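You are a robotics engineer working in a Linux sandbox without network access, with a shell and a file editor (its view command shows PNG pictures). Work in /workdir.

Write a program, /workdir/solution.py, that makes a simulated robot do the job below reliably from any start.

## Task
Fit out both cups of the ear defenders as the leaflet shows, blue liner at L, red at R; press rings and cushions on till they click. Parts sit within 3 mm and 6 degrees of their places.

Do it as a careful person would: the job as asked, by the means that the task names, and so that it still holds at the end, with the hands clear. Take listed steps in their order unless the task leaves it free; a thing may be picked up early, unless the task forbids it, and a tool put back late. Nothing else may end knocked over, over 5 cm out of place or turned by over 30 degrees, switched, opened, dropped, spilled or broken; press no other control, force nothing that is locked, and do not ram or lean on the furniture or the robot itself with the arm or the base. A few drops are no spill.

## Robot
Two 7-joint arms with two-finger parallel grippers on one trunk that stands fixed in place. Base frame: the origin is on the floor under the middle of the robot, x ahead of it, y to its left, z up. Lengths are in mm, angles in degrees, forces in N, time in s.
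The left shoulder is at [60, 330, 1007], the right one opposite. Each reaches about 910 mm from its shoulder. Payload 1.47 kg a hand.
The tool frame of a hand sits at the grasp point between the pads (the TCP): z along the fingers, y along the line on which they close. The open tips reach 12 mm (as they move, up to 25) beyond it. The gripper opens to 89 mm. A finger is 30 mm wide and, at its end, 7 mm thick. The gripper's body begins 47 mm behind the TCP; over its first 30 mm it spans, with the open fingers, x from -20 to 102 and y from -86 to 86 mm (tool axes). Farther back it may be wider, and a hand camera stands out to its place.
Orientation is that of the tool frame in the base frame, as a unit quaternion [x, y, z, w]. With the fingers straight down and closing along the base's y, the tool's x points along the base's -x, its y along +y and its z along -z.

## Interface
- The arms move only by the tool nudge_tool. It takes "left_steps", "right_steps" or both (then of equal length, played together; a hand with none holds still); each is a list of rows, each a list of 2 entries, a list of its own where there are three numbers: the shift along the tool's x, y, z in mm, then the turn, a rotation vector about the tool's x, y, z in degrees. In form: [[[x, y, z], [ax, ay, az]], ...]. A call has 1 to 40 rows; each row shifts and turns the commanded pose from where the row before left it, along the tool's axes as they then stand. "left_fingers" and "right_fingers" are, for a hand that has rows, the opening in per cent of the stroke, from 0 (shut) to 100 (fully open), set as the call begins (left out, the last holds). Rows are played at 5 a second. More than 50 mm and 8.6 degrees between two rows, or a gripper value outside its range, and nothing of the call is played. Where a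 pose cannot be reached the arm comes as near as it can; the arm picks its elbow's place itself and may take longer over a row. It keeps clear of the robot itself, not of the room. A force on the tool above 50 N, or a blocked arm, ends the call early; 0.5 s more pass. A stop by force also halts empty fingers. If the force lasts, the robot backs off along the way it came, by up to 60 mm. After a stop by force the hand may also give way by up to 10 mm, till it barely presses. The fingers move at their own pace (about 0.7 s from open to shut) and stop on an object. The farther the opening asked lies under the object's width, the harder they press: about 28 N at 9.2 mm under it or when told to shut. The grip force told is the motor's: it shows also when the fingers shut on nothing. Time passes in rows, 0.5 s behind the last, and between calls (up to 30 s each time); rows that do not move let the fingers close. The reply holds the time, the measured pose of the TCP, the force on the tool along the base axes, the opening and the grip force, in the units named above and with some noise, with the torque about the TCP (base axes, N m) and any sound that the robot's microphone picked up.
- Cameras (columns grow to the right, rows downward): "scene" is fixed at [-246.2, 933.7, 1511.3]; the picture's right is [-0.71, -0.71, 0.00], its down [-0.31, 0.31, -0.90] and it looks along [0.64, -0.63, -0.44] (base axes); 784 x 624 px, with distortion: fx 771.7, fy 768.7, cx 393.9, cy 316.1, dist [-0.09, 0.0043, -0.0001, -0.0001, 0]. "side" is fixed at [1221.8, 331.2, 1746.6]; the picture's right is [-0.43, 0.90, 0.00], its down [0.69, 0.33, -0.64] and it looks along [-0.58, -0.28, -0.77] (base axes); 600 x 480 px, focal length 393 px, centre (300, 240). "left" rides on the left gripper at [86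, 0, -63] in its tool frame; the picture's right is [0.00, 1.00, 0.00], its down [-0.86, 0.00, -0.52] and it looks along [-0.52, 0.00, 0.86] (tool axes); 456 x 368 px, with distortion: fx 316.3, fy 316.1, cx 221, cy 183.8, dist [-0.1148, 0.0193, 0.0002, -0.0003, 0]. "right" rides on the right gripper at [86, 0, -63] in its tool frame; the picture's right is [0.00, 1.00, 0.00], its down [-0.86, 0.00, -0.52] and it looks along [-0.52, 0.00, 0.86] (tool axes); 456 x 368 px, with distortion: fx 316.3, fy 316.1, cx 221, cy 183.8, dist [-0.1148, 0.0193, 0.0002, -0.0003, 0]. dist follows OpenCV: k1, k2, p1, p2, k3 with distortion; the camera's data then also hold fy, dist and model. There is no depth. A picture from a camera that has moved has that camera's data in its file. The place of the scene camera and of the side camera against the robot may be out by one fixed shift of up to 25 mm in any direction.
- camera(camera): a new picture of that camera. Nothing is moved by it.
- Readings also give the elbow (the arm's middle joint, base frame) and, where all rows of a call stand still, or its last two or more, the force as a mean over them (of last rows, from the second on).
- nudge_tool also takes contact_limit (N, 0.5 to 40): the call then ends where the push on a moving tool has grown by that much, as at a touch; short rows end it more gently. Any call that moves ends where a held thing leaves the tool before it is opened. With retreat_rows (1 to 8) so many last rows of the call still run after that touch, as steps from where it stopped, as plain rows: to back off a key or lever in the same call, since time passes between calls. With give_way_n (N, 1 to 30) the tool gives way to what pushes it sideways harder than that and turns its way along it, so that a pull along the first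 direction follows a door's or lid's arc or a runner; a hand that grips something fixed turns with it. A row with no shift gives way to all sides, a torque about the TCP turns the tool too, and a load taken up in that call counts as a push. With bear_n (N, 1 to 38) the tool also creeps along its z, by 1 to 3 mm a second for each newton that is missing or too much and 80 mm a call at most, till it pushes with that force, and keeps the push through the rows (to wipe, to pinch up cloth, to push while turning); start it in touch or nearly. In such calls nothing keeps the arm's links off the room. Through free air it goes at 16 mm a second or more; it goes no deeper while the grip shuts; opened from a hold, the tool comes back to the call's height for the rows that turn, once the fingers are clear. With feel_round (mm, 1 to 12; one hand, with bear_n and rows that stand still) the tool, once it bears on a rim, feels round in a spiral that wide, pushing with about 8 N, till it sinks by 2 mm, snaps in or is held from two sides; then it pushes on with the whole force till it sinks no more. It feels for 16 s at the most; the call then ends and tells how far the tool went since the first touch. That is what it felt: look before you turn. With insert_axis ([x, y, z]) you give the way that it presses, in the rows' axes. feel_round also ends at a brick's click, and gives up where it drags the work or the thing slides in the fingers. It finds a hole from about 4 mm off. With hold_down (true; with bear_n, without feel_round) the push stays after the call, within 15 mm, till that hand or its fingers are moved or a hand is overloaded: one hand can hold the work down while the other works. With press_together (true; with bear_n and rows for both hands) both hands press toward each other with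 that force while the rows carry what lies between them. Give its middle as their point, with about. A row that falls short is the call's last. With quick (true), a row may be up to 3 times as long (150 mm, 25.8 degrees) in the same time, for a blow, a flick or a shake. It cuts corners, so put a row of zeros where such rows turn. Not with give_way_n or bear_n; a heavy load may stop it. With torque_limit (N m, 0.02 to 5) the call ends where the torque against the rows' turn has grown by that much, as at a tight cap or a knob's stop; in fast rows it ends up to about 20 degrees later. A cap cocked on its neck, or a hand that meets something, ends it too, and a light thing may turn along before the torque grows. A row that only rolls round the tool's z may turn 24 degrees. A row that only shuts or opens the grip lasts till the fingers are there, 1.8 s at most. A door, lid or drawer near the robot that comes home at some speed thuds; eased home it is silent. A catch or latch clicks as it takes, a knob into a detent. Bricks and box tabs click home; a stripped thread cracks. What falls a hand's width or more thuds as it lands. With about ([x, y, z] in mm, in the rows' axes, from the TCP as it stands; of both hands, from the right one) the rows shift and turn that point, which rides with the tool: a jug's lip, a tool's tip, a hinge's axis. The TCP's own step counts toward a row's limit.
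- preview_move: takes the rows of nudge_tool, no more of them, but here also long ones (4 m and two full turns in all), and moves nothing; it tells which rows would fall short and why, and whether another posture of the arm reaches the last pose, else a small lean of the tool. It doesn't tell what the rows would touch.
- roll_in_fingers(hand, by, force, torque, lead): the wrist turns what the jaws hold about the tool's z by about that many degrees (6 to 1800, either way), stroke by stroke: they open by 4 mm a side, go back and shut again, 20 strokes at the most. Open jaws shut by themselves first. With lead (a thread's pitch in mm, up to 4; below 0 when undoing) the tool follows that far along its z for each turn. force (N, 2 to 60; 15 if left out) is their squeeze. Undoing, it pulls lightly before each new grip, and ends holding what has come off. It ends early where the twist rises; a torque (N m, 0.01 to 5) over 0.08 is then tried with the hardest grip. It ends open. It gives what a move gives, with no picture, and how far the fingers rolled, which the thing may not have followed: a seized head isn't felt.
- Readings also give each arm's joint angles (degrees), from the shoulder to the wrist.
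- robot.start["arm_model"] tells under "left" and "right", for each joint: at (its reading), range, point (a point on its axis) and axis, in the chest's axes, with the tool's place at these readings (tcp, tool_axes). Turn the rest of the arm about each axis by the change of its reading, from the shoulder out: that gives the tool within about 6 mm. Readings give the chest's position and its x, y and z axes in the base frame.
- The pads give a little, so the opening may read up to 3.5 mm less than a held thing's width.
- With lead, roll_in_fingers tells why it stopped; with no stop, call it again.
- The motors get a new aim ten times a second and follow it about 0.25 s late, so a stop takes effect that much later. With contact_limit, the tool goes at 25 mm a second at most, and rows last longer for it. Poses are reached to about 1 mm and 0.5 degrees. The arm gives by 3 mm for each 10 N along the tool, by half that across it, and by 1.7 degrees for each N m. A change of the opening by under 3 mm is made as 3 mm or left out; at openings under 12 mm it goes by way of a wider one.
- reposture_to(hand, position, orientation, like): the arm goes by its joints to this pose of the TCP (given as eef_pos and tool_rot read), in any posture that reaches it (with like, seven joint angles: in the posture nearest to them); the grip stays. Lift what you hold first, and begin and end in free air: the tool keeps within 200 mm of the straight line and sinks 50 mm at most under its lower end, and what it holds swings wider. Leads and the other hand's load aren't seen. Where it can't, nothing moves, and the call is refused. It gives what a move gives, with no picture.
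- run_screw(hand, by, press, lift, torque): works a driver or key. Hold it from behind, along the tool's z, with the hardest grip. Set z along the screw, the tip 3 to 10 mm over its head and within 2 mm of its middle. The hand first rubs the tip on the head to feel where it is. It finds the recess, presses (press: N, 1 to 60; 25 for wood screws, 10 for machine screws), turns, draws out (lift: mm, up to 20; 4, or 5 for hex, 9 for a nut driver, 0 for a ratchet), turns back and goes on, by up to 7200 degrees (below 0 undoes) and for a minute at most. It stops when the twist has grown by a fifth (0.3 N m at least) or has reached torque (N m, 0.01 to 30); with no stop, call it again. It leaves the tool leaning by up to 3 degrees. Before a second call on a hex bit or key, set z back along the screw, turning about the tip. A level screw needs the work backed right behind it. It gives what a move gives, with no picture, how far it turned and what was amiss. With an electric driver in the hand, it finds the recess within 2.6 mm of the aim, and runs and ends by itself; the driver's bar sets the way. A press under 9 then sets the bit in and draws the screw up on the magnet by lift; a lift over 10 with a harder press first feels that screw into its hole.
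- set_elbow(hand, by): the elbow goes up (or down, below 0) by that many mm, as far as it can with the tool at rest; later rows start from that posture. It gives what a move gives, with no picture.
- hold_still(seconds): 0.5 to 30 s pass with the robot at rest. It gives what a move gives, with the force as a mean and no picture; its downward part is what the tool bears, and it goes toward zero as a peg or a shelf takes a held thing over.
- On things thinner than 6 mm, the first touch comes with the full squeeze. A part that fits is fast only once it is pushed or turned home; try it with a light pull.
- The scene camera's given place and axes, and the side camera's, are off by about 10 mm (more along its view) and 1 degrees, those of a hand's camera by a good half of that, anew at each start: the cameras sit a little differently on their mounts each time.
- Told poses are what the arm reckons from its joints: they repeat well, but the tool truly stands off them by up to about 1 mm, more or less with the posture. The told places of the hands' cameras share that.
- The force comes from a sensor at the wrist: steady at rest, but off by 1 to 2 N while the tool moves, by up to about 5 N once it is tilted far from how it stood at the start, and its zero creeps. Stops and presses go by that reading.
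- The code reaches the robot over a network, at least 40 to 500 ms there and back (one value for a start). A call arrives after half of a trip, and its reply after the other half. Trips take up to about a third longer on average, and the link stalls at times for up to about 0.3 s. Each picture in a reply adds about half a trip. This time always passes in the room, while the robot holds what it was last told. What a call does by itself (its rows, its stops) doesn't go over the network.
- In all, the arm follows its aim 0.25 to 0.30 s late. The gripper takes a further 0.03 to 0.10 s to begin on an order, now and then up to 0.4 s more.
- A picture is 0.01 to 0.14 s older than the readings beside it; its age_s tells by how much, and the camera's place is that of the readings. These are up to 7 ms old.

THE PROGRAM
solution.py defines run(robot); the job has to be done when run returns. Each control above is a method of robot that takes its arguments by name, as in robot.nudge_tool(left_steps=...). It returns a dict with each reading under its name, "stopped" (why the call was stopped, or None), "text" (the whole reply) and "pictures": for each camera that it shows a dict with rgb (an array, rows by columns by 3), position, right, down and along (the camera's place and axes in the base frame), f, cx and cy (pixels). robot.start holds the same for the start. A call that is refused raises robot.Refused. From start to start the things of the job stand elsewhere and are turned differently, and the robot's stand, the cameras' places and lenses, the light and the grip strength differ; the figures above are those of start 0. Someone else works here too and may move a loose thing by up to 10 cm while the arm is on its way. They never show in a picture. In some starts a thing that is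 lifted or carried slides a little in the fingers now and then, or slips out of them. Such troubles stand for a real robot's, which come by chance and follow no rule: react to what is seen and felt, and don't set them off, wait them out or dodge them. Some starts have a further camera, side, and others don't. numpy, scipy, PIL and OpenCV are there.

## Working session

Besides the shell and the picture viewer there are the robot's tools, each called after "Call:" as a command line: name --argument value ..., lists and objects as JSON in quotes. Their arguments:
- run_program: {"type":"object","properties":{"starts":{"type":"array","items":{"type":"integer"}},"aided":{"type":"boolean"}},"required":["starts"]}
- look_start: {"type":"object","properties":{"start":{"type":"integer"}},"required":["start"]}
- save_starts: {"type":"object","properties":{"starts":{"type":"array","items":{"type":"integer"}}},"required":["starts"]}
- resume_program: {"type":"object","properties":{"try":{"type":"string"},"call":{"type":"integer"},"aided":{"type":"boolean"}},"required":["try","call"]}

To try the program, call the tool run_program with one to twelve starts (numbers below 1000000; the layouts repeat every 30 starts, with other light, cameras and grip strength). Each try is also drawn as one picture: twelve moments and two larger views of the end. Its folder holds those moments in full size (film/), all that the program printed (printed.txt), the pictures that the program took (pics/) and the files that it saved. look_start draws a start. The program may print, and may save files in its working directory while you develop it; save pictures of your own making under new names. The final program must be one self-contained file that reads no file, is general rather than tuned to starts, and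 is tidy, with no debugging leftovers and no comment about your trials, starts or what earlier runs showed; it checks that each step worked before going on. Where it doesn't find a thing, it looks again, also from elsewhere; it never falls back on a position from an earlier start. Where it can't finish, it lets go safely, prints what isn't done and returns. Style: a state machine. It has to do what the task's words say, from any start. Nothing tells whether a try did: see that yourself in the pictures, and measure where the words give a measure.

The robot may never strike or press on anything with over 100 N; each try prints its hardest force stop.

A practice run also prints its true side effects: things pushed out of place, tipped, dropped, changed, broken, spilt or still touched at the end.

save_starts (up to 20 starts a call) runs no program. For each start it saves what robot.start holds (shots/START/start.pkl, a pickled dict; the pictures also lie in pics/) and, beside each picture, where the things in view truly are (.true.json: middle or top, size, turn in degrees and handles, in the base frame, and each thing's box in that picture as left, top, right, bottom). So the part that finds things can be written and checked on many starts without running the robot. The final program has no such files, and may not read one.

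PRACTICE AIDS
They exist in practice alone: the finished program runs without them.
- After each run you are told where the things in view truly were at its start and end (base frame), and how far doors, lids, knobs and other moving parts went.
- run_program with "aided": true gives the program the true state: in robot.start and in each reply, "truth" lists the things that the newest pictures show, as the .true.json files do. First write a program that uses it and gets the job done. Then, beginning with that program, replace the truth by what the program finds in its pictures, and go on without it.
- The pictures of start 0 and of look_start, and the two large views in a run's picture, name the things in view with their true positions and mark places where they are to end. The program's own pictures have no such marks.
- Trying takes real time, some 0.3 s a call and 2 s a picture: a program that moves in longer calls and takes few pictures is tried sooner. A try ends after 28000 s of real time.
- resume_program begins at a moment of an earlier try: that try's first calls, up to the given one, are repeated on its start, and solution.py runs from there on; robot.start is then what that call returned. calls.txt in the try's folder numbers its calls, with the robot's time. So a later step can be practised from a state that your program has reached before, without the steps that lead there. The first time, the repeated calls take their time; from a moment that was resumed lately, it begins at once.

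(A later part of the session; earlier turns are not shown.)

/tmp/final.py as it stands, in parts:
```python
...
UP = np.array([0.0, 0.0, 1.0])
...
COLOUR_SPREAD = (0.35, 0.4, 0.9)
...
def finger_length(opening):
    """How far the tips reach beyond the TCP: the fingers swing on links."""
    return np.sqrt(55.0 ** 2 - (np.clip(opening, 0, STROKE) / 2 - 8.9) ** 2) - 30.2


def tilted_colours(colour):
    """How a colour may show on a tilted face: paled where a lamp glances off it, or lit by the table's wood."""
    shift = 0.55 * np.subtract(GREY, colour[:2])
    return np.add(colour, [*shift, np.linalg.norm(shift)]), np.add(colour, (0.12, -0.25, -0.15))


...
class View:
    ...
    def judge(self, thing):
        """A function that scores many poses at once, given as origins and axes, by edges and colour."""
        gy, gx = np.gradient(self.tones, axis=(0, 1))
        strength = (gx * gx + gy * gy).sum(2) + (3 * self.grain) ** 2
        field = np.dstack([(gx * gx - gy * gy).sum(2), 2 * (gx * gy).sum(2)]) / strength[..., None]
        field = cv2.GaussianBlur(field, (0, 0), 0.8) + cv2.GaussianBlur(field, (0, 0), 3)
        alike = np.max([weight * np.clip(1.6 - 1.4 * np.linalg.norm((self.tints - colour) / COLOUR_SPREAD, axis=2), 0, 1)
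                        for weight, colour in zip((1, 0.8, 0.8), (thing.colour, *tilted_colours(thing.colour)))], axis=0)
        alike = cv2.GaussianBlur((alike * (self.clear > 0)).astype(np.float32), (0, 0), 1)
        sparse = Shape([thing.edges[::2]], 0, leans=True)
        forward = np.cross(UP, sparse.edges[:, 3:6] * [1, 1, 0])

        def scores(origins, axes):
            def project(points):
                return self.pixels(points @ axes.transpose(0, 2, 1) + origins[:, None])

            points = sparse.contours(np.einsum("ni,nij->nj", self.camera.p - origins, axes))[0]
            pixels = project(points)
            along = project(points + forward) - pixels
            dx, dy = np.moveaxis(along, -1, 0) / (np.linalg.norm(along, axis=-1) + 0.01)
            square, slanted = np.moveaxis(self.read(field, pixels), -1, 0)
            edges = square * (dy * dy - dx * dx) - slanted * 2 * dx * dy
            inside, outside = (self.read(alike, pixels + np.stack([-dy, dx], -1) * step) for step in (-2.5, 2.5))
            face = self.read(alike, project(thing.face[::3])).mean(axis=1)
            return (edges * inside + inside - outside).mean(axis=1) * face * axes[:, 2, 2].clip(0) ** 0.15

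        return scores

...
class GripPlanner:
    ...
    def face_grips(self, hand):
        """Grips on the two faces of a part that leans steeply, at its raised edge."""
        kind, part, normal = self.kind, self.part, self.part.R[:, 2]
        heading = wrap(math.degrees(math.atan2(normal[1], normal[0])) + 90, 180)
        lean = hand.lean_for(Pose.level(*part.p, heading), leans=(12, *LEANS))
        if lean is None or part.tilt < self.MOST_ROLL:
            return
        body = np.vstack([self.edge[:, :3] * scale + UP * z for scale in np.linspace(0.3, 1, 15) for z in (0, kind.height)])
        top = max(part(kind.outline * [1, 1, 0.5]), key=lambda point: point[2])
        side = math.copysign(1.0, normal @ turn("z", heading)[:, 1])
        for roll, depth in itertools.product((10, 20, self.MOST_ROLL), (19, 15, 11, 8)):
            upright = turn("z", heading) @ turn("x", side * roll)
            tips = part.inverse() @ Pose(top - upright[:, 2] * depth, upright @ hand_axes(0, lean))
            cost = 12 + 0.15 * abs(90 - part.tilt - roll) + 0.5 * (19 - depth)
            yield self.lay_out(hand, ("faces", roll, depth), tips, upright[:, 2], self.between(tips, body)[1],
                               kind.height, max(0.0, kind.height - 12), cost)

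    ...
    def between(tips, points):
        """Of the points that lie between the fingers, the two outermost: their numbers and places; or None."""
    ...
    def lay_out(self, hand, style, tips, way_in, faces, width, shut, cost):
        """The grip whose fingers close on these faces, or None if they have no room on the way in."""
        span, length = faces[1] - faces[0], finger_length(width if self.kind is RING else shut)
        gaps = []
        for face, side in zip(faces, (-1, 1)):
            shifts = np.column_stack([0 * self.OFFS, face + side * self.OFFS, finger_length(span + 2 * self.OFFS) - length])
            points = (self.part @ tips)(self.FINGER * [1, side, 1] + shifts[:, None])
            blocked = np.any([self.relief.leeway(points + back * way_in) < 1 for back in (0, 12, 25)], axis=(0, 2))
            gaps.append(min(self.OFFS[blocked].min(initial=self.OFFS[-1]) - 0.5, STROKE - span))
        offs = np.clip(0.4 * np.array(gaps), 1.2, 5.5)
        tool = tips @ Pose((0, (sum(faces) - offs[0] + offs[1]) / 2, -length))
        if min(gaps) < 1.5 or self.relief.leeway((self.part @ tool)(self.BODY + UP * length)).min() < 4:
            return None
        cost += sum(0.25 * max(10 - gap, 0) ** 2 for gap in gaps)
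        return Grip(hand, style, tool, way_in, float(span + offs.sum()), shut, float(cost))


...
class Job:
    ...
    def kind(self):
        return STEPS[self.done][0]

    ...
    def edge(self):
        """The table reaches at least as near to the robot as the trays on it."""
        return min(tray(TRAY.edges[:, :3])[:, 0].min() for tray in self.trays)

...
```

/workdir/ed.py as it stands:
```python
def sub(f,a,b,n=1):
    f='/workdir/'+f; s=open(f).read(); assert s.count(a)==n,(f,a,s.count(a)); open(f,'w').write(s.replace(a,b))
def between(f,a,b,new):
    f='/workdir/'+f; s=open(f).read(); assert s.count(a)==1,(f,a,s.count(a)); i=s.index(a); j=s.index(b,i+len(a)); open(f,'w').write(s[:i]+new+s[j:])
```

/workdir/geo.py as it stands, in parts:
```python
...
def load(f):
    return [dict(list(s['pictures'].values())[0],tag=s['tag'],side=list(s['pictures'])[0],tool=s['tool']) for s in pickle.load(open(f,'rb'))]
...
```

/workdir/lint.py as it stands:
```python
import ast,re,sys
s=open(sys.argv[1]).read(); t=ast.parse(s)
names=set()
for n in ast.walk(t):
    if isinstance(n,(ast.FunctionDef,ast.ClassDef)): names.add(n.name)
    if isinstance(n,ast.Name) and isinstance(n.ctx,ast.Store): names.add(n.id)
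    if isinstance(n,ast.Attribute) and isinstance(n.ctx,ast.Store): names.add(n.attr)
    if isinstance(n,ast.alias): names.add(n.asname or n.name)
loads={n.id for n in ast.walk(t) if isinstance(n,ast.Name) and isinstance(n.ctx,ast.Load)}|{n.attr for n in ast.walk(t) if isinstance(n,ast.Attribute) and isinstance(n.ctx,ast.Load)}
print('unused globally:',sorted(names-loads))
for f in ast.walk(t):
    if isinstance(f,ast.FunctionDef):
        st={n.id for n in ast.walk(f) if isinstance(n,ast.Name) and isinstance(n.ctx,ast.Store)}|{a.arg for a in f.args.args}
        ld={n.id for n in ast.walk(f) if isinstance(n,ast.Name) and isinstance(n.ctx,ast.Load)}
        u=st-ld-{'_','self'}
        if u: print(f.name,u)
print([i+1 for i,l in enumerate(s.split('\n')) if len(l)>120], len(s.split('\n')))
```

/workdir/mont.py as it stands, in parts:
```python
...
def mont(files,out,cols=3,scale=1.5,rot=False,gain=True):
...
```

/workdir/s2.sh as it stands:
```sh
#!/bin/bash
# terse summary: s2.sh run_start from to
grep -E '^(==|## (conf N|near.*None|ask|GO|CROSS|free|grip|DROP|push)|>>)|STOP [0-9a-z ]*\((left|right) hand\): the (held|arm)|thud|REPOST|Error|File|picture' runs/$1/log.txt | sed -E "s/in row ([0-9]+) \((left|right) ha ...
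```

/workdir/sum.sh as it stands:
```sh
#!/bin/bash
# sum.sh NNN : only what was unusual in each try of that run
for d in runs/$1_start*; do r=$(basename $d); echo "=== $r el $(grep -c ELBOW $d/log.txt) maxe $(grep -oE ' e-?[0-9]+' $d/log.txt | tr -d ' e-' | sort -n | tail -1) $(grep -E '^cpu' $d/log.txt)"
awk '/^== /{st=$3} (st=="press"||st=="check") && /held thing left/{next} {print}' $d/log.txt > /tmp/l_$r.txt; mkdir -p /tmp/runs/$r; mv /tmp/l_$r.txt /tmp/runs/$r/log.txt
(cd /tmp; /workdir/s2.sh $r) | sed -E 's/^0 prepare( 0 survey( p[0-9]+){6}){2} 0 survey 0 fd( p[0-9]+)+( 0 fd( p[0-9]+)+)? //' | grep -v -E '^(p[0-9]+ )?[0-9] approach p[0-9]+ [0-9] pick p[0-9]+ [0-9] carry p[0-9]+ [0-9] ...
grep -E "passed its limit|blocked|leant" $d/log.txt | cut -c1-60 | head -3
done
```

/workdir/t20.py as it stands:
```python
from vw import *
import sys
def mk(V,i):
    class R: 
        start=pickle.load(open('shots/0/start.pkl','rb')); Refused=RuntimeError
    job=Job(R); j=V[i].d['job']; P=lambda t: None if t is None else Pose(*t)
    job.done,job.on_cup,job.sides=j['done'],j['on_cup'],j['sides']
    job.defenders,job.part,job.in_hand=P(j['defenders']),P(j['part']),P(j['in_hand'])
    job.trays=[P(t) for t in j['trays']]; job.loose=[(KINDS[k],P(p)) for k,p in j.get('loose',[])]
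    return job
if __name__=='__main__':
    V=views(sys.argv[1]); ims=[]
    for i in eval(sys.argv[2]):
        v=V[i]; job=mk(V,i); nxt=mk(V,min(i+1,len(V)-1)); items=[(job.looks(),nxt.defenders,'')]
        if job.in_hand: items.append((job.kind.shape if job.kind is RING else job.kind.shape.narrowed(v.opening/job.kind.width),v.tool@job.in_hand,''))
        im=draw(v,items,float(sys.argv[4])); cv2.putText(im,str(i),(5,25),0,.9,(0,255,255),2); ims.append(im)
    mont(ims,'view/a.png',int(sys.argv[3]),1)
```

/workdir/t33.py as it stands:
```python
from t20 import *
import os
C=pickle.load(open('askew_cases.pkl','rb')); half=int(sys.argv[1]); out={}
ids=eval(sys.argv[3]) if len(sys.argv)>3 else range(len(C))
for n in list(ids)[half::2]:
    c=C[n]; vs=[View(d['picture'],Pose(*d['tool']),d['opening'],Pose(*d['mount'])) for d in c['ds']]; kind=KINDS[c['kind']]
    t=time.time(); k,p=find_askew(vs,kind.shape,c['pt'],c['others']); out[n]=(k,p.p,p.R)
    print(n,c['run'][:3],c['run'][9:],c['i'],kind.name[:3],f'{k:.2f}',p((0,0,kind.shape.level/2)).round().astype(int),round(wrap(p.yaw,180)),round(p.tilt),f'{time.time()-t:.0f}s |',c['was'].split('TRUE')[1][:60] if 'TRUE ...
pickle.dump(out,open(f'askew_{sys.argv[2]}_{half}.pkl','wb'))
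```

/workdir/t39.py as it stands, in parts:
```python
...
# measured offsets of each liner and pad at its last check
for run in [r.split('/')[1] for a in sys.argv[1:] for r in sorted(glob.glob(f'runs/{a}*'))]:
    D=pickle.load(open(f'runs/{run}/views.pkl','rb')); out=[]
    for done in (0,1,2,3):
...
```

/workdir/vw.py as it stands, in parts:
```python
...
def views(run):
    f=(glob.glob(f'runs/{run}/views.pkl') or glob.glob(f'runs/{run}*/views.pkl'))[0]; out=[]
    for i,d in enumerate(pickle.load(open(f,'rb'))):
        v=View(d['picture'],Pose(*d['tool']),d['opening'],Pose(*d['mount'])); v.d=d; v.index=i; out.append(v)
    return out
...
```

```bash
cd /workdir && python3 - <<'E'
from ed import *
between('src/d_vision.py','''        alike = np.max([weight''','''        alike = cv2.GaussianBlur(''','''        alike = 0.0
        for weight, colour in zip((1, 0.8, 0.8), (thing.colour, *tilted_colours(thing.colour))):
            distance = np.linalg.norm((self.tints - colour) / COLOUR_SPREAD, axis=2)
            alike = np.maximum(alike, weight * np.clip(1.6 - 1.4 * distance, 0, 1))
''')
sub('src/f_plan.py','''        body = np.vstack([self.edge[:, :3] * scale + UP * z for scale in np.linspace(0.3, 1, 15) for z in (0, kind.height)])
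''','''        body = np.vstack([self.edge[:, :3] * scale + UP * z
                          for scale in np.linspace(0.3, 1, 15) for z in (0, kind.height)])
''')
sub('src/f_plan.py','''            shifts = np.column_stack([0 * self.OFFS, face + side * self.OFFS, finger_length(span + 2 * self.OFFS) - length])
''','''            shifts = np.column_stack([0 * self.OFFS, face + side * self.OFFS,
                                      finger_length(span + 2 * self.OFFS) - length])
''')
E
cat src/[a-z]_*.py > /tmp/final.py; python3 lint.py /tmp/final.py; python3 t33.py 0 d "[69,0,37]"; ./mk.sh
```

```text
unused globally: ['_', '__call__', '__init__', '__matmul__']
[] 1695
69 024 101 24 dam 0.85 [548 142 773] 22 63 4s |  pad[548.0, 143.0, 774.0] y28 t63
37 019 49 29 blu 0.90 [606  60 772] 1 51 4s | 
```

Call:
run_program --starts '[81,82,83,84,85,86,87,88,89,90,91,92]'

```text
start 81: the program ran to its end; ended at 521 s after 284 calls; force stops 0; side effects: none; picture: runs/027_start81/film.png
truly, at the start (base frame, mm): ear defenders middle [680.0, 58.0, 768.0], turned -14.0 degrees; damper pad middle [697.0, 366.0, 762.0], turned -86.0 degrees; cup liner middle [594.0, 272.0, 759.0], turned -93.0 degrees; damper pad middle [698.0, 272.0, 762.0], turned -93.0 degrees; cup liner middle [593.0, 366.0, 759.0], turned -87.0 degrees; clamp ring middle [705.0, -148.0, 762.0], turned -90.0 degrees; ear cushion middle [599.0, -141.0, 763.0], turned -95.0 degrees; clamp ring middle [700.0, -243.0, 762.0], turned -95.0 degrees; ear cushion middle [594.0, -237.0, 763.0], turned -91.0 degrees; foam tray middle [646.0, 319.0, 755.0], turned -90.0 degrees; cushion tray middle [650.0, -192.0, 755.0], turned -93.0 degrees
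truly, at the end (base frame, mm): ear defenders middle [633.0, 55.0, 768.0], turned -86.0 degrees; damper pad middle [690.0, -7.0, 762.0], turned -86.0 degrees; cup liner middle [681.0, 125.0, 775.0], turned -86.0 degrees; damper pad middle [682.0, 125.0, 762.0], turned -86.0 degrees; cup liner middle [691.0, -7.0, 775.0], turned -87.0 degrees; clamp ring middle [682.0, 125.0, 788.0], turned -86.0 degrees; ear cushion middle [682.0, 125.0, 800.0], turned -86.0 degrees; clamp ring middle [690.0, -7.0, 788.0], turned -87.0 degrees; ear cushion middle [690.0, -7.0, 800.0], turned -86.0 degrees; foam tray middle [646.0, 319.0, 755.0], turned -90.0 degrees; cushion tray middle [650.0, -192.0, 755.0], turned -93.0 degrees; leaflet middle [882.0, -320.0, 883.0], turned -90.0 degrees; case lid middle [853.0, 342.0, 769.0], turned to -0.0 degrees (shut 0.0, open 170.0); case lid middle [854.0, 422.0, 769.0], turned to -0.0 degrees (shut 0.0, open 170.0); spare case middle [853.0, 342.0, 759.0], turned -96.0 degrees; spare case middle [854.0, 422.0, 759.0], turned -83.0 degrees
truly, parts that move: case lid turns from 0 (shut) to 170 (open) degrees: -0 at the start, -0 to -0 on the way, -0 at the end; case lid turns from 0 (shut) to 170 (open) degrees: -0 at the start, -0 to -0 on the way, -0 at the end; case lid turns from 0 (shut) to 170 (open) degrees: -0 at the start, -0 to -0 on the way, -0 at the end; case lid turns from 0 (shut) to 170 (open) degrees: -0 at the start, -0 to -0 on the way, -0 at the end
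Both cups are fitted out.

start 82: the program ran to its end; ended at 576 s after 264 calls; force stops 0; side effects: none; picture: runs/027_start82/film.png
truly, at the start (base frame, mm): ear defenders middle [681.0, 96.0, 768.0], turned -12.0 degrees; damper pad middle [734.0, 404.0, 762.0], turned -86.0 degrees; cup liner middle [629.0, 310.0, 759.0], turned -93.0 degrees; damper pad middle [733.0, 310.0, 762.0], turned -93.0 degrees; cup liner middle [630.0, 404.0, 759.0], turned -87.0 degrees; clamp ring middle [703.0, -134.0, 762.0], turned -86.0 degrees; ear cushion middle [597.0, -135.0, 763.0], turned -91.0 degrees; clamp ring middle [704.0, -230.0, 762.0], turned -91.0 degrees; ear cushion middle [598.0, -231.0, 763.0], turned -87.0 degrees
truly, at the end (base frame, mm): ear defenders middle [628.0, 51.0, 768.0], turned -83.0 degrees; damper pad middle [689.0, -8.0, 762.0], turned -83.0 degrees; cup liner middle [672.0, 124.0, 775.0], turned -85.0 degrees; damper pad middle [673.0, 123.0, 762.0], turned -83.0 degrees; cup liner middle [688.0, -8.0, 775.0], turned -83.0 degrees; clamp ring middle [673.0, 123.0, 788.0], turned -83.0 degrees; ear cushion middle [673.0, 123.0, 800.0], turned -83.0 degrees; clamp ring middle [689.0, -8.0, 788.0], turned -84.0 degrees; ear cushion middle [689.0, -8.0, 800.0], turned -84.0 degrees; foam tray middle [681.0, 357.0, 755.0], turned -90.0 degrees; cushion tray middle [650.0, -183.0, 755.0], turned -89.0 degrees; leaflet middle [882.0, -320.0, 883.0], turned -90.0 degrees; case lid middle [853.0, 342.0, 769.0], turned to -0.0 degrees (shut 0.0, open 170.0); case lid middle [854.0, 422.0, 769.0], turned to -0.0 degrees (shut 0.0, open 170.0); spare case middle [853.0, 342.0, 759.0], turned -96.0 degrees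; spare case middle [854.0, 422.0, 759.0], turned -83.0 degrees
truly, parts that move: case lid turns from 0 (shut) to 170 (open) degrees: -0 at the start, -0 to -0 on the way, -0 at the end; case lid turns from 0 (shut) to 170 (open) degrees: -0 at the start, -0 to -0 on the way, -0 at the end; case lid turns from 0 (shut) to 170 (open) degrees: -0 at the start, -0 to -0 on the way, -0 at the end; case lid turns from 0 (shut) to 170 (open) degrees: -0 at the start, -0 to -0 on the way, -0 at the end; case lid turns from 0 (shut) to 170 (open) degrees: -0 at the start, -0 to -0 on the way, -0 at the end
Both cups are fitted out.

start 83: the program ran to its end; ended at 472 s after 269 calls; force stops 0; side effects: none; picture: runs/027_start83/film.png
truly, at the start (base frame, mm): ear defenders middle [656.0, 5.0, 768.0], turned -81.0 degrees; damper pad middle [668.0, 304.0, 762.0], turned -90.0 degrees; cup liner middle [558.0, 217.0, 759.0], turned -97.0 degrees; damper pad middle [662.0, 210.0, 762.0], turned -97.0 degrees; cup liner middle [564.0, 311.0, 759.0], turned -91.0 degrees; clamp ring middle [661.0, -225.0, 762.0], turned -87.0 degrees; ear cushion middle [555.0, -225.0, 763.0], turned -92.0 degrees; clamp ring middle [661.0, -321.0, 762.0], turned -92.0 degrees; ear cushion middle [555.0, -321.0, 763.0], turned -88.0 degrees; cushion tray middle [608.0, -273.0, 755.0], turned -90.0 degrees; foam tray middle [613.0, 260.0, 755.0], turned -94.0 degrees
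truly, at the end (base frame, mm): ear defenders middle [668.0, 13.0, 768.0], turned -80.0 degrees; damper pad middle [733.0, -43.0, 762.0], turned -80.0 degrees; cup liner middle [708.0, 88.0, 775.0], turned -80.0 degrees; damper pad middle [709.0, 87.0, 762.0], turned -79.0 degrees; cup liner middle [732.0, -43.0, 775.0], turned -81.0 degrees; clamp ring middle [709.0, 88.0, 788.0], turned -80.0 degrees; ear cushion middle [709.0, 88.0, 800.0], turned -80.0 degrees; clamp ring middle [733.0, -42.0, 788.0], turned -80.0 degrees; ear cushion middle [733.0, -42.0, 800.0], turned -81.0 degrees; cushion tray middle [608.0, -273.0, 755.0], turned -90.0 degrees; foam tray middle [613.0, 260.0, 755.0], turned -94.0 degrees; leaflet middle [832.0, -420.0, 883.0], turned -90.0 degrees; case lid middle [804.0, 322.0, 769.0], turned to -0.0 degrees (shut 0.0, open 170.0); spare case middle [804.0, 322.0, 759.0], turned -83.0 degrees; case lid middle [803.0, 242.0, 769.0], turned to -0.0 degrees (shut 0.0, open 170.0); spare case middle [803.0, 242.0, 759.0], turned -96.0 degrees
truly, parts that move: case lid turns from 0 (shut) to 170 (open) degrees: -0 at the start, -0 to -0 on the way, -0 at the end; case lid turns from 0 (shut) to 170 (open) degrees: -0 at the start, -0 to -0 on the way, -0 at the end; case lid turns from 0 (shut) to 170 (open) degrees: -0 at the start, -0 to -0 on the way, -0 at the end; case lid turns from 0 (shut) to 170 (open) degrees: -0 at the start, -0 to -0 on the way, -0 at the end; case lid turns from 0 (shut) to 170 (open) degrees: -0 at the start, -0 to -0 on the way, -0 at the end; case lid turns from 0 (shut) to 170 (open) degrees: -0 at the start, -0 to -0 on the way, -0 at the end; case lid turns from 0 (shut) to 170 (open) degrees: -0 at the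 start, -0 to -0 on the way, -0 at the end
Both cups are fitted out.

start 84: the program ran to its end; ended at 482 s after 272 calls; force stops 0; side effects: none; picture: runs/027_start84/film.png
truly, at the start (base frame, mm): ear defenders middle [717.0, 30.0, 768.0], turned -104.0 degrees; damper pad middle [769.0, 341.0, 762.0], turned -93.0 degrees; cup liner middle [655.0, 260.0, 759.0], turned -100.0 degrees; damper pad middle [758.0, 248.0, 762.0], turned -100.0 degrees; cup liner middle [666.0, 354.0, 759.0], turned -94.0 degrees; clamp ring middle [758.0, -188.0, 762.0], turned -92.0 degrees; ear cushion middle [652.0, -179.0, 763.0], turned -97.0 degrees; clamp ring middle [750.0, -284.0, 762.0], turned -97.0 degrees; ear cushion middle [644.0, -275.0, 763.0], turned -93.0 degrees; cushion tray middle [701.0, -231.0, 755.0], turned -95.0 degrees
truly, at the end (base frame, mm): ear defenders middle [667.0, 8.0, 768.0], turned -86.0 degrees; damper pad middle [725.0, -54.0, 762.0], turned -86.0 degrees; cup liner middle [715.0, 78.0, 775.0], turned -86.0 degrees; damper pad middle [716.0, 78.0, 762.0], turned -86.0 degrees; cup liner middle [724.0, -54.0, 775.0], turned -86.0 degrees; clamp ring middle [716.0, 78.0, 788.0], turned -86.0 degrees; ear cushion middle [716.0, 78.0, 800.0], turned -85.0 degrees; clamp ring middle [725.0, -54.0, 788.0], turned -86.0 degrees; ear cushion middle [725.0, -54.0, 800.0], turned -86.0 degrees; foam tray middle [712.0, 301.0, 755.0], turned -97.0 degrees; cushion tray middle [701.0, -231.0, 755.0], turned -95.0 degrees; leaflet middle [932.0, -370.0, 883.0], turned -90.0 degrees; case lid middle [904.0, 372.0, 769.0], turned to -0.0 degrees (shut 0.0, open 170.0); spare case middle [904.0, 372.0, 759.0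], turned -83.0 degrees; case lid middle [903.0, 292.0, 769.0], turned to -0.0 degrees (shut 0.0, open 170.0); spare case middle [903.0, 292.0, 759.0], turned -96.0 degrees
truly, parts that move: case lid turns from 0 (shut) to 170 (open) degrees: -0 at the start, -0 to -0 on the way, -0 at the end; case lid turns from 0 (shut) to 170 (open) degrees: -0 at the start, -0 to -0 on the way, -0 at the end; case lid turns from 0 (shut) to 170 (open) degrees: -0 at the start, -0 to -0 on the way, -0 at the end; case lid turns from 0 (shut) to 170 (open) degrees: -0 at the start, -0 to -0 on the way, -0 at the end; case lid turns from 0 (shut) to 170 (open) degrees: -0 at the start, -0 to -0 on the way, -0 at the end
Both cups are fitted out.

start 85: the program ran to its end; ended at 487 s after 274 calls; force stops 0; side effects: none; picture: runs/027_start85/film.png
truly, at the start (base frame, mm): ear defenders middle [640.0, 45.0, 768.0], turned -178.0 degrees; damper pad middle [683.0, 374.0, 762.0], turned -88.0 degrees; cup liner middle [576.0, 285.0, 759.0], turned -95.0 degrees; damper pad middle [679.0, 280.0, 762.0], turned -95.0 degrees; cup liner middle [579.0, 379.0, 759.0], turned -89.0 degrees; clamp ring middle [647.0, -152.0, 762.0], turned -89.0 degrees; ear cushion middle [541.0, -148.0, 763.0], turned -94.0 degrees; clamp ring middle [643.0, -248.0, 762.0], turned -94.0 degrees; ear cushion middle [537.0, -244.0, 763.0], turned -90.0 degrees; cushion tray middle [592.0, -198.0, 755.0], turned -92.0 degrees; jar lid middle [855.0, -48.0, 859.0], turned -160.0 degrees
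truly, at the end (base frame, mm): ear defenders middle [618.0, 52.0, 768.0], turned -93.0 degrees; damper pad middle [668.0, -17.0, 762.0], turned -93.0 degrees; cup liner middle [675.0, 115.0, 775.0], turned -92.0 degrees; damper pad middle [675.0, 115.0, 762.0], turned -93.0 degrees; cup liner middle [669.0, -16.0, 775.0], turned -93.0 degrees; clamp ring middle [675.0, 115.0, 788.0], turned -93.0 degrees; ear cushion middle [675.0, 115.0, 800.0], turned -93.0 degrees; clamp ring middle [669.0, -17.0, 788.0], turned -93.0 degrees; ear cushion middle [669.0, -17.0, 800.0], turned -93.0 degrees; foam tray middle [629.0, 330.0, 755.0], turned -92.0 degrees; leaflet middle [832.0, -320.0, 883.0], turned -90.0 degrees; case lid middle [803.0, 342.0, 769.0], turned to -0.0 degrees (shut 0.0, open 170.0); cushion tray middle [592.0, -198.0, 755.0], turned -92.0 degrees; case lid middle [804.0, 422.0, 769.0], turned to -0.0 degrees (shut 0.0, open 170.0); spare case middle [803.0, 342.0, 759.0], turned -96.0 degrees; spare case middle [804.0, 422.0, 759.0], turned -83.0 degrees
truly, parts that move: case lid turns from 0 (shut) to 170 (open) degrees: -0 at the start, -0 to -0 on the way, -0 at the end; case lid turns from 0 (shut) to 170 (open) degrees: -0 at the start, -0 to -0 on the way, -0 at the end; case lid turns from 0 (shut) to 170 (open) degrees: -0 at the start, -0 to -0 on the way, -0 at the end; case lid turns from 0 (shut) to 170 (open) degrees: -0 at the start, -0 to -0 on the way, -0 at the end
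Both cups are fitted out.

start 86: the program ran to its end; ended at 461 s after 271 calls; force stops 0; side effects: none; picture: runs/027_start86/film.png
truly, at the start (base frame, mm): ear defenders middle [614.0, -34.0, 768.0], turned 174.0 degrees; damper pad middle [663.0, 252.0, 762.0], turned -85.0 degrees; cup liner middle [560.0, 157.0, 759.0], turned -92.0 degrees; damper pad middle [664.0, 158.0, 762.0], turned -92.0 degrees; cup liner middle [559.0, 251.0, 759.0], turned -86.0 degrees; clamp ring middle [660.0, -237.0, 762.0], turned -87.0 degrees; ear cushion middle [554.0, -237.0, 763.0], turned -92.0 degrees; clamp ring middle [660.0, -333.0, 762.0], turned -92.0 degrees; ear cushion middle [554.0, -333.0, 763.0], turned -88.0 degrees; foam tray middle [611.0, 205.0, 755.0], turned -89.0 degrees; cushion tray middle [607.0, -285.0, 755.0], turned -90.0 degrees
truly, at the end (base frame, mm): ear defenders middle [608.0, -39.0, 768.0], turned -95.0 degrees; damper pad middle [655.0, -110.0, 762.0], turned -96.0 degrees; cup liner middle [666.0, 22.0, 775.0], turned -95.0 degrees; damper pad middle [667.0, 22.0, 762.0], turned -94.0 degrees; cup liner middle [654.0, -109.0, 775.0], turned -97.0 degrees; clamp ring middle [667.0, 22.0, 788.0], turned -95.0 degrees; ear cushion middle [667.0, 22.0, 800.0], turned -95.0 degrees; clamp ring middle [655.0, -110.0, 788.0], turned -96.0 degrees; ear cushion middle [655.0, -110.0, 800.0], turned -96.0 degrees; cushion tray middle [607.0, -285.0, 755.0], turned -90.0 degrees; leaflet middle [832.0, -420.0, 883.0], turned -90.0 degrees; foam tray middle [611.0, 205.0, 755.0], turned -89.0 degrees; case lid middle [803.0, 242.0, 769.0], turned to -0.0 degrees (shut 0.0, open 170.0); spare case middle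 [803.0, 242.0, 759.0], turned -96.0 degrees; sorting tray middle [830.0, 280.0, 761.0], turned -88.0 degrees; case lid middle [855.0, 235.0, 769.0], turned to -0.0 degrees (shut 0.0, open 170.0)
truly, parts that move: case lid turns from 0 (shut) to 170 (open) degrees: -0 at the start, -0 to -0 on the way, -0 at the end; case lid turns from 0 (shut) to 170 (open) degrees: -0 at the start, -0 to -0 on the way, -0 at the end; case lid turns from 0 (shut) to 170 (open) degrees: -0 at the start, -0 to -0 on the way, -0 at the end; case lid turns from 0 (shut) to 170 (open) degrees: -0 at the start, -0 to -0 on the way, -0 at the end; case lid turns from 0 (shut) to 170 (open) degrees: -0 at the start, -0 to -0 on the way, -0 at the end
Both cups are fitted out.

start 87: the program ran to its end; ended at 467 s after 265 calls; force stops 0; side effects: none; picture: runs/027_start87/film.png
truly, at the start (base frame, mm): ear defenders middle [648.0, -66.0, 768.0], turned -89.0 degrees; damper pad middle [663.0, 276.0, 762.0], turned -95.0 degrees; cup liner middle [547.0, 199.0, 759.0], turned -102.0 degrees; damper pad middle [650.0, 183.0, 762.0], turned -102.0 degrees; cup liner middle [561.0, 292.0, 759.0], turned -96.0 degrees; clamp ring middle [641.0, -273.0, 762.0], turned -89.0 degrees; ear cushion middle [535.0, -270.0, 763.0], turned -94.0 degrees; clamp ring middle [639.0, -369.0, 762.0], turned -94.0 degrees; ear cushion middle [533.0, -366.0, 763.0], turned -90.0 degrees; foam tray middle [605.0, 238.0, 755.0], turned -99.0 degrees; cushion tray middle [587.0, -319.0, 755.0], turned -92.0 degrees
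truly, at the end (base frame, mm): ear defenders middle [623.0, -35.0, 768.0], turned -92.0 degrees; damper pad middle [674.0, -103.0, 762.0], turned -93.0 degrees; cup liner middle [679.0, 29.0, 775.0], turned -90.0 degrees; damper pad middle [679.0, 29.0, 762.0], turned -93.0 degrees; cup liner middle [673.0, -103.0, 775.0], turned -95.0 degrees; clamp ring middle [679.0, 29.0, 788.0], turned -93.0 degrees; ear cushion middle [679.0, 29.0, 800.0], turned -92.0 degrees; clamp ring middle [674.0, -103.0, 788.0], turned -92.0 degrees; ear cushion middle [674.0, -103.0, 800.0], turned -92.0 degrees; cushion tray middle [587.0, -319.0, 755.0], turned -92.0 degrees; foam tray middle [605.0, 238.0, 755.0], turned -99.0 degrees; leaflet middle [832.0, -420.0, 883.0], turned -90.0 degrees; case lid middle [804.0, 322.0, 769.0], turned to -0.0 degrees (shut 0.0, open 170.0); spare case middle [804.0, 322.0, 759.0], turned -83.0 degrees; case lid middle [803.0, 242.0, 769.0], turned to -0.0 degrees (shut 0.0, open 170.0); spare case middle [803.0, 242.0, 759.0], turned -96.0 degrees
truly, parts that move: case lid turns from 0 (shut) to 170 (open) degrees: -0 at the start, -0 to -0 on the way, -0 at the end; case lid turns from 0 (shut) to 170 (open) degrees: -0 at the start, -0 to -0 on the way, -0 at the end; case lid turns from 0 (shut) to 170 (open) degrees: -0 at the start, -0 to -0 on the way, -0 at the end; case lid turns from 0 (shut) to 170 (open) degrees: -0 at the start, -0 to -0 on the way, -0 at the end; case lid turns from 0 (shut) to 170 (open) degrees: -0 at the start, -0 to -0 on the way, -0 at the end
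Both cups are fitted out.

start 88: the program ran to its end; ended at 463 s after 260 calls; force stops 0; side effects: none; picture: runs/027_start88/film.png
truly, at the start (base frame, mm): ear defenders middle [680.0, 55.0, 768.0], turned 173.0 degrees; damper pad middle [702.0, 365.0, 762.0], turned -80.0 degrees; cup liner middle [610.0, 260.0, 759.0], turned -87.0 degrees; damper pad middle [713.0, 272.0, 762.0], turned -87.0 degrees; cup liner middle [599.0, 353.0, 759.0], turned -81.0 degrees; clamp ring middle [701.0, -187.0, 762.0], turned -90.0 degrees; ear cushion middle [595.0, -182.0, 763.0], turned -95.0 degrees; clamp ring middle [696.0, -283.0, 762.0], turned -95.0 degrees; ear cushion middle [590.0, -278.0, 763.0], turned -91.0 degrees; foam tray middle [656.0, 312.0, 755.0], turned -84.0 degrees
truly, at the end (base frame, mm): ear defenders middle [646.0, 27.0, 768.0], turned -89.0 degrees; damper pad middle [700.0, -39.0, 762.0], turned -89.0 degrees; cup liner middle [698.0, 94.0, 775.0], turned -88.0 degrees; damper pad middle [698.0, 94.0, 762.0], turned -89.0 degrees; cup liner middle [699.0, -38.0, 775.0], turned -89.0 degrees; clamp ring middle [698.0, 94.0, 788.0], turned -89.0 degrees; ear cushion middle [698.0, 94.0, 800.0], turned -89.0 degrees; clamp ring middle [700.0, -38.0, 788.0], turned -89.0 degrees; ear cushion middle [700.0, -38.0, 800.0], turned -90.0 degrees; foam tray middle [656.0, 312.0, 755.0], turned -84.0 degrees; cushion tray middle [645.0, -233.0, 755.0], turned -93.0 degrees; leaflet middle [882.0, -370.0, 883.0], turned -90.0 degrees; case lid middle [854.0, 372.0, 769.0], turned to -0.0 degrees (shut 0.0, open 170.0); spare case middle [854.0, 372.0, 759.0], turned -83.0 degrees; case lid middle [853.0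, 292.0, 769.0], turned to -0.0 degrees (shut 0.0, open 170.0); spare case middle [853.0, 292.0, 759.0], turned -96.0 degrees
truly, parts that move: case lid turns from 0 (shut) to 170 (open) degrees: -0 at the start, -0 to -0 on the way, -0 at the end; case lid turns from 0 (shut) to 170 (open) degrees: -0 at the start, -0 to -0 on the way, -0 at the end; case lid turns from 0 (shut) to 170 (open) degrees: -0 at the start, -0 to -0 on the way, -0 at the end; case lid turns from 0 (shut) to 170 (open) degrees: -0 at the start, -0 to -0 on the way, -0 at the end; case lid turns from 0 (shut) to 170 (open) degrees: -0 at the start, -0 to -0 on the way, -0 at the end; case lid turns from 0 (shut) to 170 (open) degrees: -0 at the start, -0 to -0 on the way, -0 at the end
Both cups are fitted out.

start 89: the program ran to its end; ended at 441 s after 256 calls; force stops 0; side effects: none; picture: runs/027_start89/film.png
truly, at the start (base frame, mm): ear defenders middle [583.0, -66.0, 768.0], turned -88.0 degrees; damper pad middle [654.0, 219.0, 762.0], turned -90.0 degrees; cup liner middle [544.0, 133.0, 759.0], turned -97.0 degrees; damper pad middle [648.0, 125.0, 762.0], turned -97.0 degrees; cup liner middle [551.0, 226.0, 759.0], turned -91.0 degrees; clamp ring middle [659.0, -299.0, 762.0], turned -88.0 degrees; ear cushion middle [553.0, -298.0, 763.0], turned -93.0 degrees; clamp ring middle [658.0, -395.0, 762.0], turned -93.0 degrees; ear cushion middle [552.0, -394.0, 763.0], turned -89.0 degrees; foam tray middle [599.0, 176.0, 755.0], turned -94.0 degrees; cushion tray middle [606.0, -346.0, 755.0], turned -91.0 degrees
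truly, at the end (base frame, mm): ear defenders middle [588.0, -63.0, 768.0], turned -89.0 degrees; damper pad middle [642.0, -128.0, 762.0], turned -90.0 degrees; cup liner middle [639.0, 5.0, 775.0], turned -88.0 degrees; damper pad middle [640.0, 4.0, 762.0], turned -88.0 degrees; cup liner middle [642.0, -129.0, 775.0], turned -90.0 degrees; clamp ring middle [640.0, 4.0, 788.0], turned -88.0 degrees; ear cushion middle [640.0, 4.0, 800.0], turned -88.0 degrees; clamp ring middle [643.0, -128.0, 788.0], turned -89.0 degrees; ear cushion middle [643.0, -128.0, 800.0], turned -88.0 degrees; cushion tray middle [606.0, -346.0, 755.0], turned -91.0 degrees; leaflet middle [832.0, -470.0, 883.0], turned -90.0 degrees; case lid middle [804.0, 272.0, 769.0], turned to -0.0 degrees (shut 0.0, open 170.0); foam tray middle [599.0, 176.0, 755.0], turned -94.0 degrees; spare case middle [804.0, 272.0, 759.0], turned -83.0 degrees; jar lid middle [855.0, -198.0, 859.0], turned -160.0 degrees; case lid middle [803.0, 192.0, 769.0], turned to -0.0 degrees (shut 0.0, open 170.0)
truly, parts that move: case lid turns from 0 (shut) to 170 (open) degrees: -0 at the start, -0 to -0 on the way, -0 at the end; case lid turns from 0 (shut) to 170 (open) degrees: -0 at the start, -0 to -0 on the way, -0 at the end; case lid turns from 0 (shut) to 170 (open) degrees: -0 at the start, -0 to -0 on the way, -0 at the end; case lid turns from 0 (shut) to 170 (open) degrees: -0 at the start, -0 to -0 on the way, -0 at the end; case lid turns from 0 (shut) to 170 (open) degrees: -0 at the start, -0 to -0 on the way, -0 at the end
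Both cups are fitted out.

start 90: the program ran to its end; ended at 499 s after 286 calls; force stops 0; side effects: none; picture: runs/027_start90/film.png
truly, at the start (base frame, mm): ear defenders middle [758.0, -75.0, 768.0], turned -82.0 degrees; damper pad middle [773.0, 234.0, 762.0], turned -97.0 degrees; cup liner middle [652.0, 163.0, 759.0], turned -104.0 degrees; damper pad middle [754.0, 142.0, 762.0], turned -104.0 degrees; cup liner middle [671.0, 255.0, 759.0], turned -98.0 degrees; clamp ring middle [751.0, -317.0, 762.0], turned -87.0 degrees; ear cushion middle [645.0, -317.0, 763.0], turned -92.0 degrees; clamp ring middle [751.0, -413.0, 762.0], turned -92.0 degrees; ear cushion middle [645.0, -413.0, 763.0], turned -88.0 degrees; ceiling light switch middle [279.0, -798.0, 1302.0], turned to -6.0 degrees (shut -6.0, open 6.0)
truly, at the end (base frame, mm): ear defenders middle [669.0, -28.0, 768.0], turned -102.0 degrees; damper pad middle [708.0, -104.0, 762.0], turned -102.0 degrees; cup liner middle [735.0, 25.0, 775.0], turned -102.0 degrees; damper pad middle [736.0, 25.0, 762.0], turned -102.0 degrees; cup liner middle [707.0, -104.0, 775.0], turned -105.0 degrees; clamp ring middle [736.0, 25.0, 788.0], turned -101.0 degrees; ear cushion middle [736.0, 25.0, 800.0], turned -101.0 degrees; clamp ring middle [708.0, -104.0, 788.0], turned -102.0 degrees; ear cushion middle [708.0, -104.0, 800.0], turned -102.0 degrees; cushion tray middle [698.0, -365.0, 755.0], turned -90.0 degrees; foam tray middle [712.0, 198.0, 755.0], turned -101.0 degrees; leaflet middle [932.0, -470.0, 883.0], turned -90.0 degrees; case lid middle [904.0, 272.0, 769.0], turned to -0.0 degrees (shut 0.0, open 170.0); spare case middle [904.0, 272.0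, 759.0], turned -83.0 degrees; case lid middle [903.0, 192.0, 769.0], turned to -0.0 degrees (shut 0.0, open 170.0); spare case middle [903.0, 192.0, 759.0], turned -96.0 degrees
truly, parts that move: ceiling light switch turns from -6 (shut) to 6 (open) degrees: -6 at the start, -6 to -6 on the way, -6 at the end; case lid turns from 0 (shut) to 170 (open) degrees: -0 at the start, -0 to -0 on the way, -0 at the end; case lid turns from 0 (shut) to 170 (open) degrees: -0 at the start, -0 to -0 on the way, -0 at the end; case lid turns from 0 (shut) to 170 (open) degrees: -0 at the start, -0 to -0 on the way, -0 at the end; case lid turns from 0 (shut) to 170 (open) degrees: -0 at the start, -0 to -0 on the way, -0 at the end; case lid turns from 0 (shut) to 170 (open) degrees: -0 at the start, -0 to -0 on the way, -0 at the end; case lid turns from 0 (shut) to 170 (open) degrees: -0 at the start, -0 to -0 on the way, -0 at the end
Both cups are fitted out.

start 91: the program ran to its end; ended at 430 s after 264 calls; force stops 0; side effects: none; picture: runs/027_start91/film.png
truly, at the start (base frame, mm): ear defenders middle [712.0, 12.0, 768.0], turned -82.0 degrees; damper pad middle [734.0, 320.0, 762.0], turned -84.0 degrees; cup liner middle [634.0, 222.0, 759.0], turned -91.0 degrees; damper pad middle [738.0, 226.0, 762.0], turned -91.0 degrees; cup liner middle [630.0, 316.0, 759.0], turned -85.0 degrees; clamp ring middle [706.0, -205.0, 762.0], turned -90.0 degrees; ear cushion middle [600.0, -199.0, 763.0], turned -95.0 degrees; clamp ring middle [700.0, -300.0, 762.0], turned -95.0 degrees; ear cushion middle [595.0, -295.0, 763.0], turned -91.0 degrees; foam tray middle [684.0, 271.0, 755.0], turned -88.0 degrees
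truly, at the end (base frame, mm): ear defenders middle [663.0, 8.0, 768.0], turned -86.0 degrees; damper pad middle [721.0, -54.0, 762.0], turned -86.0 degrees; cup liner middle [710.0, 79.0, 775.0], turned -86.0 degrees; damper pad middle [711.0, 78.0, 762.0], turned -86.0 degrees; cup liner middle [721.0, -55.0, 775.0], turned -86.0 degrees; clamp ring middle [712.0, 78.0, 788.0], turned -86.0 degrees; ear cushion middle [712.0, 78.0, 800.0], turned -86.0 degrees; clamp ring middle [721.0, -54.0, 788.0], turned -87.0 degrees; ear cushion middle [721.0, -54.0, 800.0], turned -86.0 degrees; foam tray middle [684.0, 271.0, 755.0], turned -88.0 degrees; cushion tray middle [650.0, -250.0, 755.0], turned -93.0 degrees; leaflet middle [882.0, -370.0, 883.0], turned -90.0 degrees; case lid middle [854.0, 372.0, 769.0], turned to -0.0 degrees (shut 0.0, open 170.0); spare case middle [854.0, 372.0, 759.0], turned -83.0 degrees; case lid middle [853.0, 292.0, 769.0], turned to -0.0 degrees (shut 0.0, open 170.0); spare case middle [853.0, 292.0, 759.0], turned -96.0 degrees
truly, parts that move: case lid turns from 0 (shut) to 170 (open) degrees: -0 at the start, -0 to -0 on the way, -0 at the end; case lid turns from 0 (shut) to 170 (open) degrees: -0 at the start, -0 to -0 on the way, -0 at the end; case lid turns from 0 (shut) to 170 (open) degrees: -0 at the start, -0 to -0 on the way, -0 at the end; case lid turns from 0 (shut) to 170 (open) degrees: -0 at the start, -0 to -0 on the way, -0 at the end; case lid turns from 0 (shut) to 170 (open) degrees: -0 at the start, -0 to -0 on the way, -0 at the end
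Both cups are fitted out.

start 92: the program ran to its end; ended at 476 s after 262 calls; force stops 0; side effects: none; picture: runs/027_start92/film.png
truly, at the start (base frame, mm): ear defenders middle [690.0, 40.0, 768.0], turned -97.0 degrees; damper pad middle [762.0, 339.0, 762.0], turned -81.0 degrees; cup liner middle [666.0, 238.0, 759.0], turned -88.0 degrees; damper pad middle [770.0, 246.0, 762.0], turned -88.0 degrees; cup liner middle [659.0, 331.0, 759.0], turned -82.0 degrees; clamp ring middle [745.0, -183.0, 762.0], turned -81.0 degrees; ear cushion middle [640.0, -194.0, 763.0], turned -86.0 degrees; clamp ring middle [756.0, -278.0, 762.0], turned -86.0 degrees; ear cushion middle [651.0, -290.0, 763.0], turned -82.0 degrees
truly, at the end (base frame, mm): ear defenders middle [661.0, 4.0, 768.0], turned -93.0 degrees; damper pad middle [712.0, -65.0, 762.0], turned -93.0 degrees; cup liner middle [717.0, 67.0, 775.0], turned -93.0 degrees; damper pad middle [718.0, 67.0, 762.0], turned -93.0 degrees; cup liner middle [711.0, -65.0, 775.0], turned -95.0 degrees; clamp ring middle [718.0, 67.0, 788.0], turned -92.0 degrees; ear cushion middle [718.0, 67.0, 800.0], turned -93.0 degrees; clamp ring middle [712.0, -65.0, 788.0], turned -93.0 degrees; ear cushion middle [712.0, -65.0, 800.0], turned -93.0 degrees; foam tray middle [714.0, 288.0, 755.0], turned -85.0 degrees; cushion tray middle [698.0, -236.0, 755.0], turned -84.0 degrees; leaflet middle [932.0, -370.0, 883.0], turned -90.0 degrees; case lid middle [904.0, 372.0, 769.0], turned to -0.0 degrees (shut 0.0, open 170.0); spare case middle [904.0, 372.0, 759.0], turned -83.0 degrees; case lid middle [903.0, 292.0, 769.0], turned to -0.0 degrees (shut 0.0, open 170.0);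 spare case middle [903.0, 292.0, 759.0], turned -96.0 degrees
truly, parts that move: case lid turns from 0 (shut) to 170 (open) degrees: -0 at the start, -0 to -0 on the way, -0 at the end; case lid turns from 0 (shut) to 170 (open) degrees: -0 at the start, -0 to -0 on the way, -0 at the end; case lid turns from 0 (shut) to 170 (open) degrees: -0 at the start, -0 to -0 on the way, -0 at the end
Both cups are fitted out.
```

```bash
cd /workdir && rm -rf old/v16; cp -r src old/v16; ./sum.sh 027 | cut -c1-220; cat > t40.py <<'E'
from t20 import *
ims=[]
for run in [r.split('/')[1] for a in sys.argv[1:] for r in sorted(glob.glob(f'runs/{a}*'))]:
    D=pickle.load(open(f'runs/{run}/views.pkl','rb')); im=np.asarray(D[-1]['picture']['rgb'])[...,::-1].astype(np.uint8).copy()
    cv2.putText(im,run[9:],(5,355),0,.9,(0,255,255),2); ims.append(im)
mont(ims,'view/a.png',8,.5)
E
python3 t40.py 026 027
```

```text
=== 027_start81 el 3 maxe 383 cpu 50
1 approach p22 1 pick p23 | STOP 1: LEFT
1 carry p24 1 search_part p25 1 approach p26 1 pick p27 1 carry p28 1 set_in p29 1 check p30 1 press 1 check p31 | >> The damper pad HOME
3 approach p38 3 pick p39 | STOP 1: LEFT
3 carry p40 3 set_in p41 3 check p42 3 press 3 check p43 | >> The red liner HOME
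=== 027_start82 el 1 maxe 399 cpu 49
=== 027_start83 el 2 maxe 407 cpu 54
1 approach p20 1 pick p21 | near m-1.00 None
1 search_part p22 1 approach p23 1 pick p24 1 carry p25 1 set_in p26 1 check p27 1 press 1 check p28 | >> The damper pad HOME
7 approach p60 p61 p62 | askew 0.00 [740 -265 775] y88 t65
7 search_part p63 7 approach p64 7 pick p65 7 carry p66 7 set_in p67 7 check p68 7 press 7 check p69 | >> The cushion HOME
=== 027_start84 el 2 maxe 387 cpu 49
6 approach p53 6 pick p54 | near m-1.00 None
6 search_part p55 6 approach p56 6 pick | grip right ('sides', 0, -8, 0) c7.6 o75 s56 of [677 -196 754] y-5.3 t0.0
p57 6 carry p58 6 set_in p59 6 check p60 6 press 6 check p61 | >> The cushion HOME
=== 027_start85 el 2 maxe 415 cpu 49
3 approach p34 3 pick p35 | near m-1.00 None
3 search_part p36 3 approach p37 3 pick p38 3 carry p39 3 set_in p40 3 check p41 3 press 3 check p42 | >> The red liner HOME
=== 027_start86 el 2 maxe 406 cpu 53
7 approach p59 p60 p61 | askew 0.23 [812 -287 801] y85 t73
7 search_part p62 7 approach p63 7 pick p64 7 carry p65 7 set_in p66 7 check p67 7 press 7 check p68 | >> The cushion HOME
=== 027_start87 el 1 maxe 350 cpu 47
1 approach p22 1 pick p23 | STOP 3: LEFT
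1 carry p24 1 set_in p25 1 check p26 1 press 1 check p27 | >> The damper pad HOME
=== 027_start88 el 0 maxe 354 cpu 46
=== 027_start89 el 3 maxe 415 cpu 45
=== 027_start90 el 0 maxe 354 cpu 53
6 approach p53 6 pick p54 6 carry | STOP 18: LEFT
p55 6 search_part p56 p57 6 approach p58 p59 p60 | askew 0.81 [638 37 782] y-13 t1
6 pick 6 carry p61 6 set_in p62 6 check p63 6 press 6 check p64 | >> The cushion HOME
=== 027_start91 el 3 maxe 393 cpu 46
=== 027_start92 el 0 maxe 362 cpu 47
```

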